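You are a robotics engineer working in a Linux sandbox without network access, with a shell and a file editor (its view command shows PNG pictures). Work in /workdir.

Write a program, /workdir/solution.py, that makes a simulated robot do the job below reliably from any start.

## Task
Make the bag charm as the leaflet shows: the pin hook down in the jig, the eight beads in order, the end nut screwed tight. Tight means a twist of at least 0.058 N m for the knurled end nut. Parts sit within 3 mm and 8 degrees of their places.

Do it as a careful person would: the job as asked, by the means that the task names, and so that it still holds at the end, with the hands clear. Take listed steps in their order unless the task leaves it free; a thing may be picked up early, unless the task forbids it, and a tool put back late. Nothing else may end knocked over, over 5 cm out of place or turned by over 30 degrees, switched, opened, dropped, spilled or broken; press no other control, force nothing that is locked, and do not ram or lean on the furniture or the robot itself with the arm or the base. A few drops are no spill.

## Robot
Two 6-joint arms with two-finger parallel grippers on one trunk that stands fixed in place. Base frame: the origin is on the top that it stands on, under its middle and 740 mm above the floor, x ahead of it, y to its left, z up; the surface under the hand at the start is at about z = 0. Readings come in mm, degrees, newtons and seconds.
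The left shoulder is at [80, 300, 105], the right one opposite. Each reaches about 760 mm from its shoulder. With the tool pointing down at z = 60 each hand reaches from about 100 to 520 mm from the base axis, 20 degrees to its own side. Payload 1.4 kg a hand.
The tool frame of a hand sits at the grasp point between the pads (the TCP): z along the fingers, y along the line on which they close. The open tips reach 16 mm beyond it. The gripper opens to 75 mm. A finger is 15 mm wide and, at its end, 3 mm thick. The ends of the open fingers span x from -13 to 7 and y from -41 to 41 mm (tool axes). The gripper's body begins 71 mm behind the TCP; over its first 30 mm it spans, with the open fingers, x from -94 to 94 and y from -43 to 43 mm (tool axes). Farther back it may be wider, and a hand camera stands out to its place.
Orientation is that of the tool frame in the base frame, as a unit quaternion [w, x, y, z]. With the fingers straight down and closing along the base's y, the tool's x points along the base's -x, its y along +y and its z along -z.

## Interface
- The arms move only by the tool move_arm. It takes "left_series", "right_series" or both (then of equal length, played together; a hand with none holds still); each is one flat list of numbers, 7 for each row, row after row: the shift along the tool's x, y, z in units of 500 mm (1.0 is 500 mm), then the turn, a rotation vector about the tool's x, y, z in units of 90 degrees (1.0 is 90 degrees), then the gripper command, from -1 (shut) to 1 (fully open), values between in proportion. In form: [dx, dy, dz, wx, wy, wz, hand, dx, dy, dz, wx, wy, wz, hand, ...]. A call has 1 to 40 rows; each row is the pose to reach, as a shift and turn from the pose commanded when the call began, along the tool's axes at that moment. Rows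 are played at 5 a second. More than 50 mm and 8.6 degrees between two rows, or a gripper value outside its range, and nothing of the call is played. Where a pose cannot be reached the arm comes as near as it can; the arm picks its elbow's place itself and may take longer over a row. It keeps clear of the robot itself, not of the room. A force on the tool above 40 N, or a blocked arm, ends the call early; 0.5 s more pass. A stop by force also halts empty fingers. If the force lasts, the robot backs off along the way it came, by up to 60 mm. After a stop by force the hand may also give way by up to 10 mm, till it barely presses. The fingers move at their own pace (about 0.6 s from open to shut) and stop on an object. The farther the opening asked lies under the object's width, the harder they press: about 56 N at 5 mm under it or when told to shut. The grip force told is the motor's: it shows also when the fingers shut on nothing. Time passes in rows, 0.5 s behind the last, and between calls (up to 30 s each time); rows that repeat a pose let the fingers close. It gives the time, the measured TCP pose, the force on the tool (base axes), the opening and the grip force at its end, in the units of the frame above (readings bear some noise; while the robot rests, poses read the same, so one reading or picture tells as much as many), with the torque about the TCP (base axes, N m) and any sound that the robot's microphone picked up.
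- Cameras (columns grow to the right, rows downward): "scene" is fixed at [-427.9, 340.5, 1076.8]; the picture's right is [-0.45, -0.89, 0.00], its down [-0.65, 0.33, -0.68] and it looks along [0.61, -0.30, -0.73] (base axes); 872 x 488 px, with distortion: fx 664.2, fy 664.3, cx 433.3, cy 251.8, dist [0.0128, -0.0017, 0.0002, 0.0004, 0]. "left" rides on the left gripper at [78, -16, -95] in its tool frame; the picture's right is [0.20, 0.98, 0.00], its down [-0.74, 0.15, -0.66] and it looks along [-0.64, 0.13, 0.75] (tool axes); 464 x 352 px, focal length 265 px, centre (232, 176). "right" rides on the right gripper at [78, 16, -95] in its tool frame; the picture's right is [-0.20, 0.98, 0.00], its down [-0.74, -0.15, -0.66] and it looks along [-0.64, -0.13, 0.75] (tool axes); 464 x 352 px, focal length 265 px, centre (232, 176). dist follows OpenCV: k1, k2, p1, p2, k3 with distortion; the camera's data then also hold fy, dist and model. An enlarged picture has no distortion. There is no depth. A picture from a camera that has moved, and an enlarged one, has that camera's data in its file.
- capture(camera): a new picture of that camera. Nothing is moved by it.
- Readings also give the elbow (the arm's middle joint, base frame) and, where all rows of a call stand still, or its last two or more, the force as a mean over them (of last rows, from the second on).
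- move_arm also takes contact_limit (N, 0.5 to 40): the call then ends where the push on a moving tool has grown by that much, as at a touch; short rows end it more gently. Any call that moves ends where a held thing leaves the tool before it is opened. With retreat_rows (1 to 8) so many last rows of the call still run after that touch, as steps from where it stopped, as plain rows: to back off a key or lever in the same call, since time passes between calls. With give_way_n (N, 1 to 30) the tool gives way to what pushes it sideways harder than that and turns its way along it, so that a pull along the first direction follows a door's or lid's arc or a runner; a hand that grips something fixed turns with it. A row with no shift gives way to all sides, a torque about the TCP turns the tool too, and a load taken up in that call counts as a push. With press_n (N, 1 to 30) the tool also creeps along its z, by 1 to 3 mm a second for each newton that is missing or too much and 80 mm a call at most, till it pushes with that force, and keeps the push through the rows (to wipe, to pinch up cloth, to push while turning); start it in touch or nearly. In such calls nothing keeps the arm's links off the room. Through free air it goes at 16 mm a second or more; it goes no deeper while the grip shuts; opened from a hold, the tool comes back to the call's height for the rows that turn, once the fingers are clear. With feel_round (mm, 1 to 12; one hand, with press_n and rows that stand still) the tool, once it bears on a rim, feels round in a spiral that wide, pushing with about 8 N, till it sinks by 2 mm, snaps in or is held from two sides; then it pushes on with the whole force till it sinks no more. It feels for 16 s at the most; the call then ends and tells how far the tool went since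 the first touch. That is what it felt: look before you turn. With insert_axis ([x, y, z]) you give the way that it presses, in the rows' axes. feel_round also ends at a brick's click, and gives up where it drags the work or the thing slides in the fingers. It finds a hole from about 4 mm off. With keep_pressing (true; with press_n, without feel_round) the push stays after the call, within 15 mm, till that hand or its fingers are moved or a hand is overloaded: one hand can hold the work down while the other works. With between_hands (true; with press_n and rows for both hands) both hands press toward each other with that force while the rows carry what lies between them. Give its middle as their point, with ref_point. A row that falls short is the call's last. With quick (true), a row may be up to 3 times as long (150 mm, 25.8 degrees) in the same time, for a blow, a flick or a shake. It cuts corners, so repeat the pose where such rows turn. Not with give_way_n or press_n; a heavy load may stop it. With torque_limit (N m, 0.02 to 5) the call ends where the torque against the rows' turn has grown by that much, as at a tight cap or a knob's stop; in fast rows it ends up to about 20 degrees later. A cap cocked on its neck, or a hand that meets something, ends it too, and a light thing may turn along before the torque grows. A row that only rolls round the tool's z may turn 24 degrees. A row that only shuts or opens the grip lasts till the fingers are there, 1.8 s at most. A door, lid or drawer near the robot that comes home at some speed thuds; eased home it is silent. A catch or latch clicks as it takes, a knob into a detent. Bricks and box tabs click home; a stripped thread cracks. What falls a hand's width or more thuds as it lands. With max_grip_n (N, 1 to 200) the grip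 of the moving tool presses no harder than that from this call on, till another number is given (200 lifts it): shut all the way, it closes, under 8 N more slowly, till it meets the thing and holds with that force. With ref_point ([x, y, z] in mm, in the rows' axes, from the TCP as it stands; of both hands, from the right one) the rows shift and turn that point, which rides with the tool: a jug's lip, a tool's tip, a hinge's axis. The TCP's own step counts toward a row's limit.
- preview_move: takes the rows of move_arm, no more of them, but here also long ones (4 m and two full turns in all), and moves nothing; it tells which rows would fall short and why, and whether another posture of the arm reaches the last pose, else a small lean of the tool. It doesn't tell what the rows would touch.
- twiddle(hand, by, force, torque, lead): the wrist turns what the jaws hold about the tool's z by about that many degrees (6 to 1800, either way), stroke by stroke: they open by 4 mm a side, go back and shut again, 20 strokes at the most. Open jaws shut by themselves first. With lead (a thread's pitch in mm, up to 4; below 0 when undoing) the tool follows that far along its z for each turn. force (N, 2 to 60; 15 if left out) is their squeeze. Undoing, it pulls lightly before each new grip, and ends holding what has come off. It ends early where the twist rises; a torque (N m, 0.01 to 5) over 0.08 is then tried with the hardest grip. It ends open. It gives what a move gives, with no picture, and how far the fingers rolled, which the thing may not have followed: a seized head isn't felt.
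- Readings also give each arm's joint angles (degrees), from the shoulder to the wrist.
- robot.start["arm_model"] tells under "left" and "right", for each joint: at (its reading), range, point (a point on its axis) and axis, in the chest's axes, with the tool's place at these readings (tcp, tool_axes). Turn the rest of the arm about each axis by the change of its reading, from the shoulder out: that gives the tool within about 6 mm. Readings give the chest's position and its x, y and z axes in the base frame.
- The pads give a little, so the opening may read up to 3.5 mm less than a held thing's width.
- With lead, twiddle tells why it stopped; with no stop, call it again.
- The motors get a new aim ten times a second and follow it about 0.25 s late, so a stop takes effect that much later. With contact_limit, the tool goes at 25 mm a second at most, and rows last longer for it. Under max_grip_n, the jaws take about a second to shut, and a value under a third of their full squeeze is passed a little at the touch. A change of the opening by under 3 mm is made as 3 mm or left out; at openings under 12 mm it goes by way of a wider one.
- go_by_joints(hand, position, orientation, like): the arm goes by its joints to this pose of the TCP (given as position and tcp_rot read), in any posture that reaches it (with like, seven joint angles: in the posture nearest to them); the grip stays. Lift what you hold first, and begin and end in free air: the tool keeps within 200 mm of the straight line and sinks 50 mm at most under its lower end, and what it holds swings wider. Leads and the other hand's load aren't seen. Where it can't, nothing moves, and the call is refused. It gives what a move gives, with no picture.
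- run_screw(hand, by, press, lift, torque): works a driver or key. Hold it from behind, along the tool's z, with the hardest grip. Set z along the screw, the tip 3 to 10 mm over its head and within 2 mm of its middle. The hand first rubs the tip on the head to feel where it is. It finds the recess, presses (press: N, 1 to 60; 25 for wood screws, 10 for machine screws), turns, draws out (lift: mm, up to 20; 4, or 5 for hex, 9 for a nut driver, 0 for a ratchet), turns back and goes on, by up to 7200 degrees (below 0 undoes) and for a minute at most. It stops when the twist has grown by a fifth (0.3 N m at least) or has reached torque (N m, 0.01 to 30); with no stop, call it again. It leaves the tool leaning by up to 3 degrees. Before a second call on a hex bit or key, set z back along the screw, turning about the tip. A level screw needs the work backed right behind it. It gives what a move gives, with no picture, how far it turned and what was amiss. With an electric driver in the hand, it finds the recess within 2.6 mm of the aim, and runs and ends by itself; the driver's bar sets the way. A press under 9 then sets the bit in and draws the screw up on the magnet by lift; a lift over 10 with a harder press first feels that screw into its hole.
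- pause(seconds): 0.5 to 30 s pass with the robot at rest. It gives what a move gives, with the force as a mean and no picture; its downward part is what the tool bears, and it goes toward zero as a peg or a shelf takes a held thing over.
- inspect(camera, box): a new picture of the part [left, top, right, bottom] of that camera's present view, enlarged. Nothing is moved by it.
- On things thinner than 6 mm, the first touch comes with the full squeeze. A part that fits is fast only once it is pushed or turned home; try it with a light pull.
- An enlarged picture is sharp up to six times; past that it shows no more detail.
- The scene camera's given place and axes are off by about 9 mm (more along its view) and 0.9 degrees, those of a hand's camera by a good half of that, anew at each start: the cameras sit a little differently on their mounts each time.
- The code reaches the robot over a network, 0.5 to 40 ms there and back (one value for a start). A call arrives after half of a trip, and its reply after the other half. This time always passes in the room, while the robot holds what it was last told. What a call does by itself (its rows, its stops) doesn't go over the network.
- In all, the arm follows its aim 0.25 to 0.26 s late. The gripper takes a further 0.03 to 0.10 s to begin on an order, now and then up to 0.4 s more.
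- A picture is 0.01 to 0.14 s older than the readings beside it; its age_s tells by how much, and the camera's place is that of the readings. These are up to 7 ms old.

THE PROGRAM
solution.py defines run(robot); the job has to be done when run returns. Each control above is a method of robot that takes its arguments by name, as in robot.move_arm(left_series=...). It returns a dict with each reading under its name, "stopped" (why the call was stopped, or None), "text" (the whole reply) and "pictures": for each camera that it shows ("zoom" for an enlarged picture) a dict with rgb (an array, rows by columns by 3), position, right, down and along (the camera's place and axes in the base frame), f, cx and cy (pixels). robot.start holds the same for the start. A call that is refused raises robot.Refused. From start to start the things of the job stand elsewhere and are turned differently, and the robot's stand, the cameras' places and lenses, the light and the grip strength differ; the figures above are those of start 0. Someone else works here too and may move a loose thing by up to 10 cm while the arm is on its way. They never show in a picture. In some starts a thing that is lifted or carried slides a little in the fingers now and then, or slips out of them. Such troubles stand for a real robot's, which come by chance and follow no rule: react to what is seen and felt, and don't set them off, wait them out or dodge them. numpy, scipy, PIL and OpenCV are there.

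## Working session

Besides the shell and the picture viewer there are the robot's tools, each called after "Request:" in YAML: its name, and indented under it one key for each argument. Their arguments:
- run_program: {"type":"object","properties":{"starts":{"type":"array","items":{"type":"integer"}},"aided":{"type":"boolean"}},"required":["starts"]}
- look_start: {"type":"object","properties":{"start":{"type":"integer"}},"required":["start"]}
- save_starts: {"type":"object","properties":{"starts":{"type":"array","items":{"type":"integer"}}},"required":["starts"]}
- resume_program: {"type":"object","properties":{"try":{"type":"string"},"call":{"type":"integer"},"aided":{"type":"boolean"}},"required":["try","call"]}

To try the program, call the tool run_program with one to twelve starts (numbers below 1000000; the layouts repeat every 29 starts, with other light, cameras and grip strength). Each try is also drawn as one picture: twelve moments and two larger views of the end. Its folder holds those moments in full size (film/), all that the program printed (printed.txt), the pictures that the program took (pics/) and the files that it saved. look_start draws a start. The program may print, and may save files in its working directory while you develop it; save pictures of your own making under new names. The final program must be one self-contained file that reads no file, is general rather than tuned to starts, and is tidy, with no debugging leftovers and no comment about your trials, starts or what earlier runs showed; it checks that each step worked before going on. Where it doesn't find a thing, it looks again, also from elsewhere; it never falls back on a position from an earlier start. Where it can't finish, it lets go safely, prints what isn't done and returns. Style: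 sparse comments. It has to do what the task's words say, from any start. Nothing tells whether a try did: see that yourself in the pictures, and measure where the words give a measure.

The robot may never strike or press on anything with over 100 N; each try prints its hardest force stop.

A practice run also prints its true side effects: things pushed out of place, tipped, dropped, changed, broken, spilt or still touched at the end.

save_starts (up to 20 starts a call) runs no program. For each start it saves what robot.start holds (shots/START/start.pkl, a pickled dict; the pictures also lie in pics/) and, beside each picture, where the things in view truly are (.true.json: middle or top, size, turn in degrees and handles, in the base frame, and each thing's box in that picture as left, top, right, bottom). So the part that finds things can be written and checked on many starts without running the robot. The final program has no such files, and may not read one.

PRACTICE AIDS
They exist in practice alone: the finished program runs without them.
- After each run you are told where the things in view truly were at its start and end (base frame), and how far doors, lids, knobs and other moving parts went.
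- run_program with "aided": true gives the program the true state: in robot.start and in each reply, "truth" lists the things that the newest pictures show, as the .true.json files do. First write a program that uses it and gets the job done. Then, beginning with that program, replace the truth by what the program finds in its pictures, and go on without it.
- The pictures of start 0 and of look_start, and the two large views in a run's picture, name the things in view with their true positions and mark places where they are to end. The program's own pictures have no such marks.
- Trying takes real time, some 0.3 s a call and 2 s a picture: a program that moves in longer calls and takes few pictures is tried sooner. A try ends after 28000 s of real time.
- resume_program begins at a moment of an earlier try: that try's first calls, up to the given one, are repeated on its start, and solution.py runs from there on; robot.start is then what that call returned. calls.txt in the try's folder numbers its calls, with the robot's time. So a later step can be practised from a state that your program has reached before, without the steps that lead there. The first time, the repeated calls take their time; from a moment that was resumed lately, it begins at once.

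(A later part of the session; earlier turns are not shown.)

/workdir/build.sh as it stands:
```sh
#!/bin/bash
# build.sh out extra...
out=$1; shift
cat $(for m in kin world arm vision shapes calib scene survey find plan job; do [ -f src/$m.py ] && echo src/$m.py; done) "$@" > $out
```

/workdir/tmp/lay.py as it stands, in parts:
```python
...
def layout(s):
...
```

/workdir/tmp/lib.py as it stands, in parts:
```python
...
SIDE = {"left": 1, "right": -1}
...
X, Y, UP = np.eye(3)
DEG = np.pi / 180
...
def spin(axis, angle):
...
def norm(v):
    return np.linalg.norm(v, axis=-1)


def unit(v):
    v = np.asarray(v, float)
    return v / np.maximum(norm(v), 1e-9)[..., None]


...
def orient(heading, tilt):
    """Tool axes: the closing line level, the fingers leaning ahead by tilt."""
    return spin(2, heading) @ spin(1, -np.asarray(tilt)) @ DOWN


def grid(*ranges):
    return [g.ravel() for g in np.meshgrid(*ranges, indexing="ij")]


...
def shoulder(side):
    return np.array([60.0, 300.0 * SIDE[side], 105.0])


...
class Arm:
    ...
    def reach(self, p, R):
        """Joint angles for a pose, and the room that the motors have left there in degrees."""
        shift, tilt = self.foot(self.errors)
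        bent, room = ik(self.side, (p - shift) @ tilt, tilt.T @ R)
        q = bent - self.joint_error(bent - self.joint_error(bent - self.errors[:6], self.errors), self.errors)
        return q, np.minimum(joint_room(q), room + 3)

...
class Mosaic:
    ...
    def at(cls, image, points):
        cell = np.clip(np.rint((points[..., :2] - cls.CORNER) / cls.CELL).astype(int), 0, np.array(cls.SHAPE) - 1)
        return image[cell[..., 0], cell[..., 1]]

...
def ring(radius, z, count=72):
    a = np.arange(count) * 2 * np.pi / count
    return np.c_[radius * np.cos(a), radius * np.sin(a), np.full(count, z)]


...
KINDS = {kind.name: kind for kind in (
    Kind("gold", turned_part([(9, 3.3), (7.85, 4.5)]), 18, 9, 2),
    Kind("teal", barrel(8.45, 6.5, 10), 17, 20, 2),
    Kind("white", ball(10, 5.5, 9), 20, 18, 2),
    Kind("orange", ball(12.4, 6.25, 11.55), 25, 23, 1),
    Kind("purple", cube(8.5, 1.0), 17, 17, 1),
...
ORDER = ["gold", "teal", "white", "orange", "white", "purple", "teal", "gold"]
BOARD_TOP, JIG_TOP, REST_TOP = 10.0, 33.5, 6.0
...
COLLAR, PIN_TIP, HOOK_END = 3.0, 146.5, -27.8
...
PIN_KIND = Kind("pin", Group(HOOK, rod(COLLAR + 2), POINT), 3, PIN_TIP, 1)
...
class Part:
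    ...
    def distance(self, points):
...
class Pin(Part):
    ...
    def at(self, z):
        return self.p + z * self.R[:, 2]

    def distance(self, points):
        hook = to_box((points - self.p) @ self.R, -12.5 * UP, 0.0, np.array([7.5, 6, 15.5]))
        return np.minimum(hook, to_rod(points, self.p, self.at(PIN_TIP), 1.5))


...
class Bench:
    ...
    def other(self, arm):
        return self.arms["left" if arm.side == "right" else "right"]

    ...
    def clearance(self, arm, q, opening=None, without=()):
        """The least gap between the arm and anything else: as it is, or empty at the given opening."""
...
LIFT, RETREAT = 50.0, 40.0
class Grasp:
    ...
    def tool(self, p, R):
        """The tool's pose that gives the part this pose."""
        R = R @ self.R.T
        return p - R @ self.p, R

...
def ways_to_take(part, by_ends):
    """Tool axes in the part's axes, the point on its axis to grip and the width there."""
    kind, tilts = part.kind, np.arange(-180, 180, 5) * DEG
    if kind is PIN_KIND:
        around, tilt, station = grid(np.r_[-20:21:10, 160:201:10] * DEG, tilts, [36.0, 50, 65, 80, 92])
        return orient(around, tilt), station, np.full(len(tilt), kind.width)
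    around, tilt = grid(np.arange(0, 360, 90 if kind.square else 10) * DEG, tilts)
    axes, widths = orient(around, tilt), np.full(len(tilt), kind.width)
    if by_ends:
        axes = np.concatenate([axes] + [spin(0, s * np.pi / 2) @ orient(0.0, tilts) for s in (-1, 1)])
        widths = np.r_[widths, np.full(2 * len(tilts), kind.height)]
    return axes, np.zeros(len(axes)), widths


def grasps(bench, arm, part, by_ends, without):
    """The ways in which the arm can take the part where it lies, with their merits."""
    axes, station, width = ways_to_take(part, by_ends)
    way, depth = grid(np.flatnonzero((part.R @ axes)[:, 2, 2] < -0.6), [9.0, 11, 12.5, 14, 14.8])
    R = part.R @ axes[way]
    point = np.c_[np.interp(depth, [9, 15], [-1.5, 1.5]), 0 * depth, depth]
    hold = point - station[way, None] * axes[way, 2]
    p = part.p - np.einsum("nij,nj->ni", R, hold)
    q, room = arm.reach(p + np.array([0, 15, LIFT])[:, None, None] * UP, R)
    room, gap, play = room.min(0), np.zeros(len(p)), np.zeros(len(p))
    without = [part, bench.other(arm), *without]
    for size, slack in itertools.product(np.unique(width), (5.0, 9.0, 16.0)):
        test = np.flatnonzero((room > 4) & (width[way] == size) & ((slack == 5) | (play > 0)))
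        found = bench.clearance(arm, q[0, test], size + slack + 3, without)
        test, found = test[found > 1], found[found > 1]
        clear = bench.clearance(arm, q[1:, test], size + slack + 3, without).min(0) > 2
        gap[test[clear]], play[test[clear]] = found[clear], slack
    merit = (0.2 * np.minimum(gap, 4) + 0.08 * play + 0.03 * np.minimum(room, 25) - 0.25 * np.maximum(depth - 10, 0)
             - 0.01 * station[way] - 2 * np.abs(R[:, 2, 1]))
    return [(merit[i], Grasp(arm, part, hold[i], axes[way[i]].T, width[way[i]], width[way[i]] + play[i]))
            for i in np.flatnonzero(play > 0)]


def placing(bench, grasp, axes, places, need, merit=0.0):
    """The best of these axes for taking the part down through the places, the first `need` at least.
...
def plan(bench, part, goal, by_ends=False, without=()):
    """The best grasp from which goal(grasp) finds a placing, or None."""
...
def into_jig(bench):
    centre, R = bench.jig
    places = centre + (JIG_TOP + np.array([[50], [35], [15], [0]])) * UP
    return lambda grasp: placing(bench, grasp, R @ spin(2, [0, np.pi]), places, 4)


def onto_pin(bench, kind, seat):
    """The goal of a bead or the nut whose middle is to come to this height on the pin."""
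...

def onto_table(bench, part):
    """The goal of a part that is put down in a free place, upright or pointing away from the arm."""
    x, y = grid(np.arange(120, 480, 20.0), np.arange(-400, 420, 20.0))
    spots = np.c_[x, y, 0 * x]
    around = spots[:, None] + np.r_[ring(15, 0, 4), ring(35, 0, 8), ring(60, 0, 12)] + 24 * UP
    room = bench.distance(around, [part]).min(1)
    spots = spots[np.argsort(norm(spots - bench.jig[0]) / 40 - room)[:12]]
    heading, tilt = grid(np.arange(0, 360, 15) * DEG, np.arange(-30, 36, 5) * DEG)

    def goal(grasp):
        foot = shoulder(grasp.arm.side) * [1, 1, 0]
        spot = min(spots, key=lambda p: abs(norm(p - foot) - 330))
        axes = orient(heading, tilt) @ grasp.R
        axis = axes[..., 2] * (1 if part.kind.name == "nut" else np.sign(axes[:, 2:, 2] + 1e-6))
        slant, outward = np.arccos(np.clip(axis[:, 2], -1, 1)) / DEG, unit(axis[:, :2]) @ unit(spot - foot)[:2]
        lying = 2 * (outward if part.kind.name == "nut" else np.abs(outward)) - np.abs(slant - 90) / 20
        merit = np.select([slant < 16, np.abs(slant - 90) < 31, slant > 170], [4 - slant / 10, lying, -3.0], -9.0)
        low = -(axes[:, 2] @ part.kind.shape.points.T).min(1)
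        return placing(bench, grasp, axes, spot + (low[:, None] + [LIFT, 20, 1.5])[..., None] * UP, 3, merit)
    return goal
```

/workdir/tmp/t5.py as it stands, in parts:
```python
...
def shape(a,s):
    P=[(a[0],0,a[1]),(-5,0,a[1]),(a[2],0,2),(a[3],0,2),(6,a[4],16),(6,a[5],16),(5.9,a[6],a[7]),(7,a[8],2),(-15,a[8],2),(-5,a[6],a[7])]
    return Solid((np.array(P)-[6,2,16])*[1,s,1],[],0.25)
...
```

```bash
cd /workdir && export OMP_NUM_THREADS=1 OPENBLAS_NUM_THREADS=1 && python - <<'E'
s=open('src/plan.py').read()
s=s.replace("grid(np.r_[-20:21:10, 160:201:10] * DEG, tilts, [36.0, 50, 65, 80, 92])","grid(np.arange(0, 360, 10) * DEG, tilts, [36.0, 50, 65, 80, 95])")
s=s.replace('''    way, depth = grid(np.flatnonzero((part.R @ axes)[:, 2, 2] < -0.6), [9.0, 11, 12.5, 14, 14.8])
''','''    way, depth = grid(np.flatnonzero((part.R @ axes)[:, 2, 2] < -0.67), [9.0, 11, 12.5, 14, 14.8])
''')
old=s[s.index("    q, room = arm.reach(p + np.array([0, 15, LIFT])"):s.index("    merit = (0.2")]
new='''    q, room = arm.reach(np.array([p, p - 15 * R[..., 2], p - LIFT * R[..., 2], p + 15 * UP, p + LIFT * UP]), R)
    room, gap, play = room.min(0), np.zeros(len(p)), np.zeros(len(p))
    without = [part, bench.other(arm), *without]
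    deepest = np.full(len(axes), np.inf)
    for size, deep in itertools.product(np.unique(width), np.unique(depth)):
        test = np.flatnonzero((room > 4) & (width[way] == size) & (depth == deep) & (deepest[way] > deep - 2.2))
        for slack in (5.0, 9.0, 16.0):
            found = bench.clearance(arm, q[0, test], size + slack + 3, without)
            test, found = test[found > 1], found[found > 1]
            clear = bench.clearance(arm, q[1:, test], size + slack + 3, without).min(0) > 2
            test = test[clear]
            gap[test], play[test] = found[clear], slack
        deepest[way[test]] = np.minimum(deepest[way[test]], deep)
'''
s=s.replace(old,new)
old=s[s.index("def onto_table("):]
new='''def free_spot(bench, arm, part):
    inward, radius = grid(np.arange(-40, 100, 5) * DEG, np.arange(220, 400, 20.0))
    spots = shoulder(arm.side) * [1, 1, 0] + radius[:, None] * (spin(2, -SIDE[arm.side] * inward) @ X)
    radii = np.arange(0, 130 if part.kind is PIN_KIND else 80, 12)
    heights = bench.distance(spots[:, None, None] + np.array([ring(r, 24, 24) for r in radii]), [part]).min(2)
    return spots[np.argmax(np.cumprod(heights > 22, 1).sum(1) - norm(spots - bench.jig[0]) / 200)]


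def onto_table(bench, part):
    """The goal of a part that is put down in a free place, upright or pointing away from the arm."""
    spots = {arm: free_spot(bench, arm, part) for arm in bench.arms.values()}
    heading, tilt = grid(np.arange(0, 360, 15) * DEG, np.arange(-30, 36, 5) * DEG)
    kind, is_pin = part.kind, part.kind is PIN_KIND

    def goal(grasp):
        axes = orient(heading, tilt) @ grasp.R
        axis = axes[..., 2]
        slant = np.arccos(np.clip(axis[:, 2], -1, 1)) / DEG
        outward = unit(axis[:, :2]) @ unit(spots[grasp.arm] - shoulder(grasp.arm.side))[:2]
        if kind.name not in ("nut", "pin"):
            slant, outward = np.minimum(slant, 180 - slant), np.abs(outward)
        merit = np.select([slant < 16, np.abs(slant - 90) < (3 if is_pin else 31), slant > 170],
                          [4 - slant / 10, 2 * outward - np.abs(slant - 90) / 20, -3.0], -9.0)
        low = np.full(len(axes), 7.5) if is_pin else -(axes[:, 2] @ kind.shape.points.T).min(1)
        places = spots[grasp.arm] - 60 * is_pin * axis[:, None] + (low[:, None] + [LIFT, 20, 1.5])[..., None] * UP
        return placing(bench, grasp, axes, places, 3, merit)
    return goal
'''
s=s.replace(old,new)
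open('src/plan.py','w').write(s)
E
./build.sh tmp/lib.py && cat > tmp/t23.py <<'E'
from lay import *
def tell(g):
    if g is None: return 'NONE'
    p,R=g.tool(*g.part.pose); 
    z=g.p[2] if g.part.kind is not PIN_KIND else -g.p@g.R[:,2]
    return '%s t%.0f/%.0f z%.0f o%.0f'%(g.arm.side[0],np.degrees(np.arctan2(-R[2,0],-R[2,2])),np.degrees(np.arcsin(R[2,1])),z,g.opening-g.width)
for s in map(int,sys.argv[1:]):
    b,T=layout(s); t=time.time(); out=[]
    def do(part,goal):
        g=plan(b,part,goal)
        if g is None:
            G=onto_table(b,part); g=plan(b,part,G,True); r=g and G(g)
            out.append('%s STAGE %s -> %s'%(part.kind.name,tell(g),r and (r[1][:,2],r[3])))
        else: r=goal(g); out.append('%s %s'%(part.kind.name[:2],tell(g))+' d%.0f'%(r[3][2]-seat))
    seat=33.5; do(b.pin,into_jig(b)); t1=time.time()-t
    b.pin=Pin((b.jig[0]+JIG_TOP*UP,b.jig[1])); top=COLLAR
    for n in ORDER+['nut']:
        k=KINDS[n]; c=[p for p in b.parts if p.kind is k and not p.placed]; part=c[0] if c else None
        seat=33.5+top+k.height/2
        if part: do(part,onto_pin(b,k,top+k.height/2+2))
        else: part=Part(k,(0,0)); b.parts.append(part)
        part.p,part.R,part.placed=b.pin.at(top+k.height/2),b.pin.R,True; top+=k.height
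    print(s,'%.0f/%.0fs'%(t1,time.time()-t),' | '.join(out),flush=True)
E
(python tmp/t23.py 0 1 3 5 8 11 15 > tmp/a.txt &  python tmp/t23.py 17 19 24 25 26 28 > tmp/b.txt; wait); cat tmp/a.txt tmp/b.txt
```

```text
0 5/27s pi r t-30/30 z39 o16 d0 | go l t45/0 z15 o16 d32 | te r t-25/0 z9 o16 d2 | wh r t45/0 z11 o16 d8 | or l t35/0 z11 o16 d2 | wh r t35/0 z11 o16 d2 | pu l t35/0 z11 o16 d2 | te l t35/0 z11 o16 d2 | go r t35/0 z15 o16 d2 | nu l t35/0 z12 o16 d2
1 7/30s pi r t-35/-0 z40 o16 d0 | go r t45/0 z15 o16 d32 | te r t-30/0 z9 o16 d2 | wh r t40/0 z11 o16 d14 | or l t35/0 z11 o16 d2 | wh l t35/0 z11 o16 d2 | pu l t35/0 z11 o16 d2 | te l t35/0 z11 o16 d2 | go l t35/0 z15 o16 d2 | nu l t35/0 z12 o16 d2
3 7/24s pi r t-35/-0 z40 o16 d0 | go r t45/0 z15 o16 d32 | te l t45/0 z11 o16 d26 | wh r t45/0 z11 o16 d8 | or l t40/0 z11 o16 d2 | pu r t45/0 z11 o16 d2 | te l t40/0 z11 o16 d2 | go l t8/10 z15 o9 d2 | nu l t35/0 z12 o16 d2
5 6/23s pi r t-35/-0 z40 o16 d0 | go r t45/0 z15 o16 d32 | te l t-45/0 z9 o16 d2 | wh l t-40/0 z9 o16 d2 | or l t35/0 z11 o16 d2 | wh l t35/0 z11 o16 d2 | pu r t40/0 z11 o16 d2 | te l t18/0 z11 o16 d2 | go l t35/0 z15 o16 d2 | nu l t35/0 z12 o16 d2
8 7/25s pi r t-35/-0 z40 o16 d0 | go l t45/0 z15 o16 d32 | te l t45/0 z11 o16 d26 | wh r t45/0 z11 o16 d8 | or l t35/0 z11 o16 d2 | wh l t35/0 z11 o16 d2 | pu r t35/0 z11 o16 d2 | te l t35/0 z11 o16 d2 | go l t35/0 z15 o16 d2 | nu r t-35/0 z11 o16 d2
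11 6/22s pin STAGE l t20/-20 z32 o16 -> (array([ 0.87, -0.5 ,  0.  ]), array([207.43, 237.02,   9.  ])) | go l t45/0 z15 o16 d32 | te r t-45/0 z9 o16 d2 | wh r t-40/0 z9 o16 d2 | orange STAGE NONE -> None | white STAGE NONE -> None | pu l t45/0 z11 o16 d2 | te r t35/0 z11 o16 d2 | go r t2/4 z12 o16 d2 | nu l t35/0 z12 o16 d2
15 5/18s pi r t-30/-0 z68 o16 d0 | go l t45/0 z15 o16 d32 | te l t-30/0 z9 o16 d2 | wh l t45/0 z11 o16 d8 | wh r t40/0 z11 o16 d2 | pu l t40/0 z11 o16 d2 | te l t35/0 z11 o16 d2 | go l t35/0 z15 o16 d2 | nut STAGE r t5/0 z11 o16 -> (array([ 0.26,  0.97, -0.  ]), array([125.99,  74.23,   9.05]))
17 7/26s pi r t-30/10 z39 o16 d0 | go l t45/0 z15 o16 d32 | te l t-30/0 z9 o16 d2 | wh l t45/0 z11 o16 d8 | or l t-5/-10 z12 o16 d2 | wh r t35/0 z11 o16 d2 | pu r t40/0 z11 o16 d2 | te l t35/0 z11 o16 d2 | go r t35/0 z15 o16 d2 | nu r t35/0 z12 o16 d2
19 7/28s pi l t-30/20 z39 o16 d0 | go l t45/0 z15 o16 d32 | te l t-30/0 z9 o16 d2 | wh l t-40/0 z9 o16 d2 | or l t35/0 z11 o16 d2 | wh l t35/0 z11 o16 d2 | purple STAGE l t-0/-0 z11 o16 -> (array([ 0.5 , -0.87, -0.  ]), array([152.98, 100.61,  10.62])) | te l t35/0 z11 o16 d2 | go l t35/0 z15 o16 d2 | nu l t35/0 z12 o16 d2
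24 3/19s pi r t-15/30 z52 o16 d0 | go r t40/0 z15 o16 d38 | te r t-45/0 z9 o16 d2 | wh r t45/0 z9 o16 d8 | or r t40/0 z11 o16 d2 | wh r t35/0 z11 o16 d2 | pu r t35/0 z11 o16 d2 | go r t35/0 z15 o16 d2 | nu r t35/0 z12 o16 d2
25 5/25s pi r t25/-40 z41 o16 d0 | go l t45/0 z15 o16 d32 | te l t-45/0 z9 o16 d2 | wh l t-40/0 z9 o16 d2 | or r t45/0 z11 o16 d2 | wh l t40/0 z11 o16 d2 | pu l t45/0 z11 o16 d2 | te l t40/0 z11 o16 d2 | go l t35/0 z15 o16 d2 | nu l t35/0 z12 o16 d2
26 6/23s pi r t-25/10 z38 o16 d0 | go r t45/0 z15 o16 d32 | te l t-30/0 z9 o16 d2 | wh l t-40/0 z9 o16 d2 | wh r t35/0 z11 o16 d2 | pu l t40/0 z11 o16 d2 | te r t35/0 z11 o16 d2 | go l t35/0 z15 o16 d2 | nut STAGE r t-0/0 z11 o16 -> (array([0.26, 0.97, 0.  ]), array([155.77, -36.89,   9.05]))
28 6/28s pi r t-35/-0 z40 o16 d0 | go r t45/0 z15 o16 d32 | te l t-40/0 z9 o16 d14 | wh l t45/0 z11 o16 d8 | or l t40/0 z11 o16 d2 | wh l t35/0 z11 o16 d2 | pu l t-15/0 z11 o16 d2 | te r t35/0 z11 o16 d2 | go r t35/0 z15 o16 d2 | nu r t35/0 z12 o16 d2
```

```bash
cd /workdir && export OMP_NUM_THREADS=1 OPENBLAS_NUM_THREADS=1 && cat > tmp/t25.py <<'E'
from lay import *
b,T=layout(11); print(b.leaflet,[x[0] for x in b.boards],b.rest[0])
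for p in b.parts:
    d=[norm(p.p[:2]-shoulder(s)[:2]) for s in SIDE]; print(p.kind.name,p.p,np.round(d))
    if min(d)>560:
        for arm in b.arms.values():
            h,t=grid(np.arange(0,360,10)*DEG,np.arange(0,70,5)*DEG); R=orient(h,t); q,room=arm.reach(p.p-R@[0,0,11],R); i=np.argsort(-room)[:4]
            print('  ',arm.side,[(round(h[k]/DEG),round(t[k]/DEG),round(room[k]),round(q[k,2]/DEG),round(float(b.clearance(arm,q[k:k+1],35,[p,b.other(arm)])[0]),1)) for k in i])
for s in range(29):
    b,T=layout(s); d=[(round(min(norm(p.p[:2]-shoulder(x)[:2]) for x in SIDE)),p.kind.name) for p in b.parts if p.kind.name not in('pink','green','black')]; print(s,max(d),min(d),end='; ')
E
python tmp/t25.py
```

```text
(array([420.53, 271.6 ,   0.  ]), -0.2792526803190927) [array([540.,   5.,   0.]), array([160.,   5.,   0.])] [550.07 112.21   0.  ]
gold [269. 100.   5.] [289. 451.]
teal [ 312. -113.   10.] [484. 314.]
white [  6. -94.   9.] [398. 213.]
orange [692.  38.  12.] [684. 717.]
   left [(340, 65, 41, 69, -39.6), (330, 65, 40, 68, -39.6), (350, 65, 38, 66, -39.6), (320, 65, 36, 64, -39.6)]
   right [(30, 65, 22, 50, -39.6), (20, 65, 21, 49, -39.6), (40, 65, 19, 47, -39.6), (10, 65, 15, 43, -39.6)]
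white [695. -63.   9.] [731. 678.]
   left [(330, 65, 10, 38, -42.6), (340, 65, 7, 35, -42.6), (320, 65, 7, 35, -42.6), (350, 65, -9, 19, -42.6)]
   right [(20, 65, 44, 72, -42.6), (30, 65, 43, 71, -42.6), (10, 65, 42, 70, -42.6), (40, 65, 38, 66, -42.6)]
purple [338.  91.   9.] [348. 480.]
teal [407.  94.  10.] [404. 525.]
gold [286. -14.   7.] [387. 365.]
nut [437. -85.   8.] [539. 434.]
pink [540.  35.  19.] [548. 585.]
black [160. -25.  20.] [340. 293.]
0 (400, 'teal') (176, 'nut'); 1 (385, 'gold') (155, 'gold'); 2 (426, 'white') (196, 'gold'); 3 (359, 'teal') (120, 'white'); 4 (374, 'white') (176, 'white'); 5 (460, 'gold') (72, 'gold'); 6 (448, 'teal') (167, 'white'); 7 (439, 'white') (158, 'teal'); 8 (432, 'white') (110, 'nut'); 9 (467, 'teal') (159, 'purple'); 10 (462, 'white') (92, 'teal'); 11 (684, 'orange') (213, 'white'); 12 (361, 'teal') (180, 'white'); 13 (447, 'gold') (173, 'white'); 14 (434, 'white') (168, 'white'); 15 (444, 'gold') (122, 'white'); 16 (434, 'white') (166, 'teal'); 17 (508, 'gold') (327, 'white'); 18 (469, 'teal') (228, 'orange'); 19 (390, 'gold') (127, 'gold'); 20 (409, 'nut') (147, 'gold'); 21 (436, 'gold') (171, 'orange'); 22 (462, 'nut') (198, 'gold'); 23 (443, 'gold') (234, 'white'); 24 (483, 'white') (166, 'purple'); 25 (440, 'white') (187, 'orange'); 26 (481, 'teal') (175, 'gold'); 27 (516, 'orange') (172, 'gold'); 28 (403, 'teal') (200, 'nut'); 
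```

View /workdir/shots/11/pics/000_scene.png

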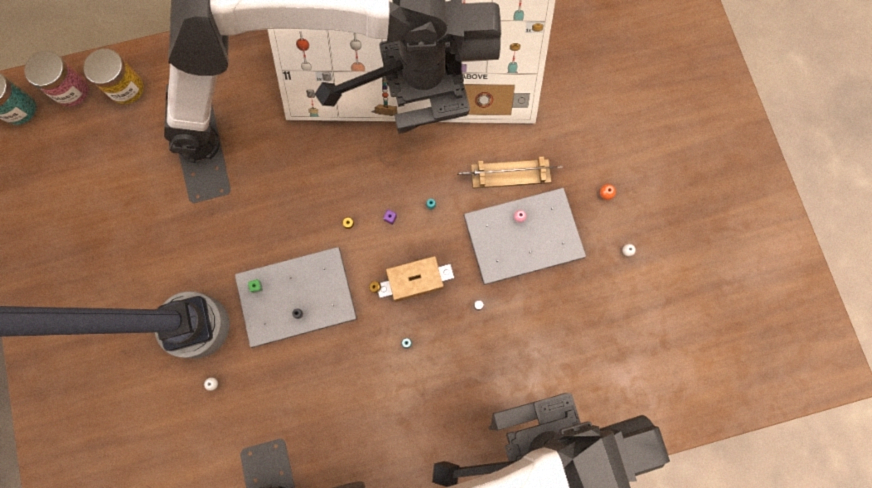

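```bash
cd /workdir && export OMP_NUM_THREADS=1 OPENBLAS_NUM_THREADS=1 && cat > tmp/t25.py <<'E'
from lay import *
b,T=layout(11)
print([(j['at'],j['range']) for j in b.robot.start['arm_model']['right']['joints']] if isinstance(b.robot.start['arm_model']['right'],dict) and 'joints' in b.robot.start['arm_model']['right'] else b.robot.start['arm_model']['right'])
for p in b.parts:
    d=[norm(p.p[:2]-shoulder(s)[:2]) for s in SIDE]
    if min(d)>560 and p.kind.name!='pink':
        for arm in b.arms.values():
          for tt in (25,30,35,40,45,50):
            h,=grid(np.arange(0,360,10)*DEG); R=orient(h,tt*DEG); q,room=arm.reach(p.p-R@[0,0,11],R); i=np.argsort(-room)[:4]
            print(p.kind.name,arm.side,tt,[(round(h[k]/DEG),round(room[k]),round(q[k,2]/DEG),round(float(b.clearance(arm,q[k:k+1],35,[p,b.other(arm)])[0]),1)) for k in i if q[k,2]>14.5*DEG])
E
python tmp/t25.py
```

```text
{'at': [0.21, 24.82, 0.0, 72.82, 81.81, 89.83, 0.34], 'range': [[-148.0, 173.0], [-88.0, 118.0], [0.0, 0.0], [2.0, 175.0], [-88.0, 88.0], [2.0, 178.0], [-118.0, 118.0]], 'point': [[60.0, -300.0, -40.9], [80.0, -299.9, 0.0], [80.0, -299.9, 0.0], [190.8, -299.5, 239.7], [441.6, -298.5, 266.5], [481.8, -298.4, 192.9], [442.7, -298.5, 157.2]], 'axis': [[0.0, 0.0, 1.0], [-0.0037, 1.0, 0.0], [0.0, 0.0, 0.0], [-0.0037, 1.0, 0.0], [-0.0037, 1.0, 0.0], [-0.9999, -0.0037, -0.0096], [0.0096, 0.003, -1.0]], 'slides': [False, False, False, False, False, False, False], 'tcp': [399.9, -298.0, 25.8], 'tool_axes': [[-1.0, 0.0022, -0.0095], [0.0022, 1.0, 0.003], [0.0096, 0.003, -1.0]]}
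orange left 25 []
orange left 30 []
orange left 35 []
orange left 40 []
orange left 45 []
orange left 50 [(340, 4, 32, -12.5), (330, 2, 30, -9.6), (350, -2, 26, -16.6)]
orange right 25 []
orange right 30 []
orange right 35 []
orange right 40 []
orange right 45 []
orange right 50 []
white left 25 []
white left 30 []
white left 35 []
white left 40 []
white left 45 []
white left 50 []
white right 25 []
white right 30 []
white right 35 []
white right 40 []
white right 45 []
white right 50 [(20, 12, 40, -6.6), (30, 10, 38, -6.6), (10, 9, 37, -6.6), (40, 0, 28, -6.6)]
```

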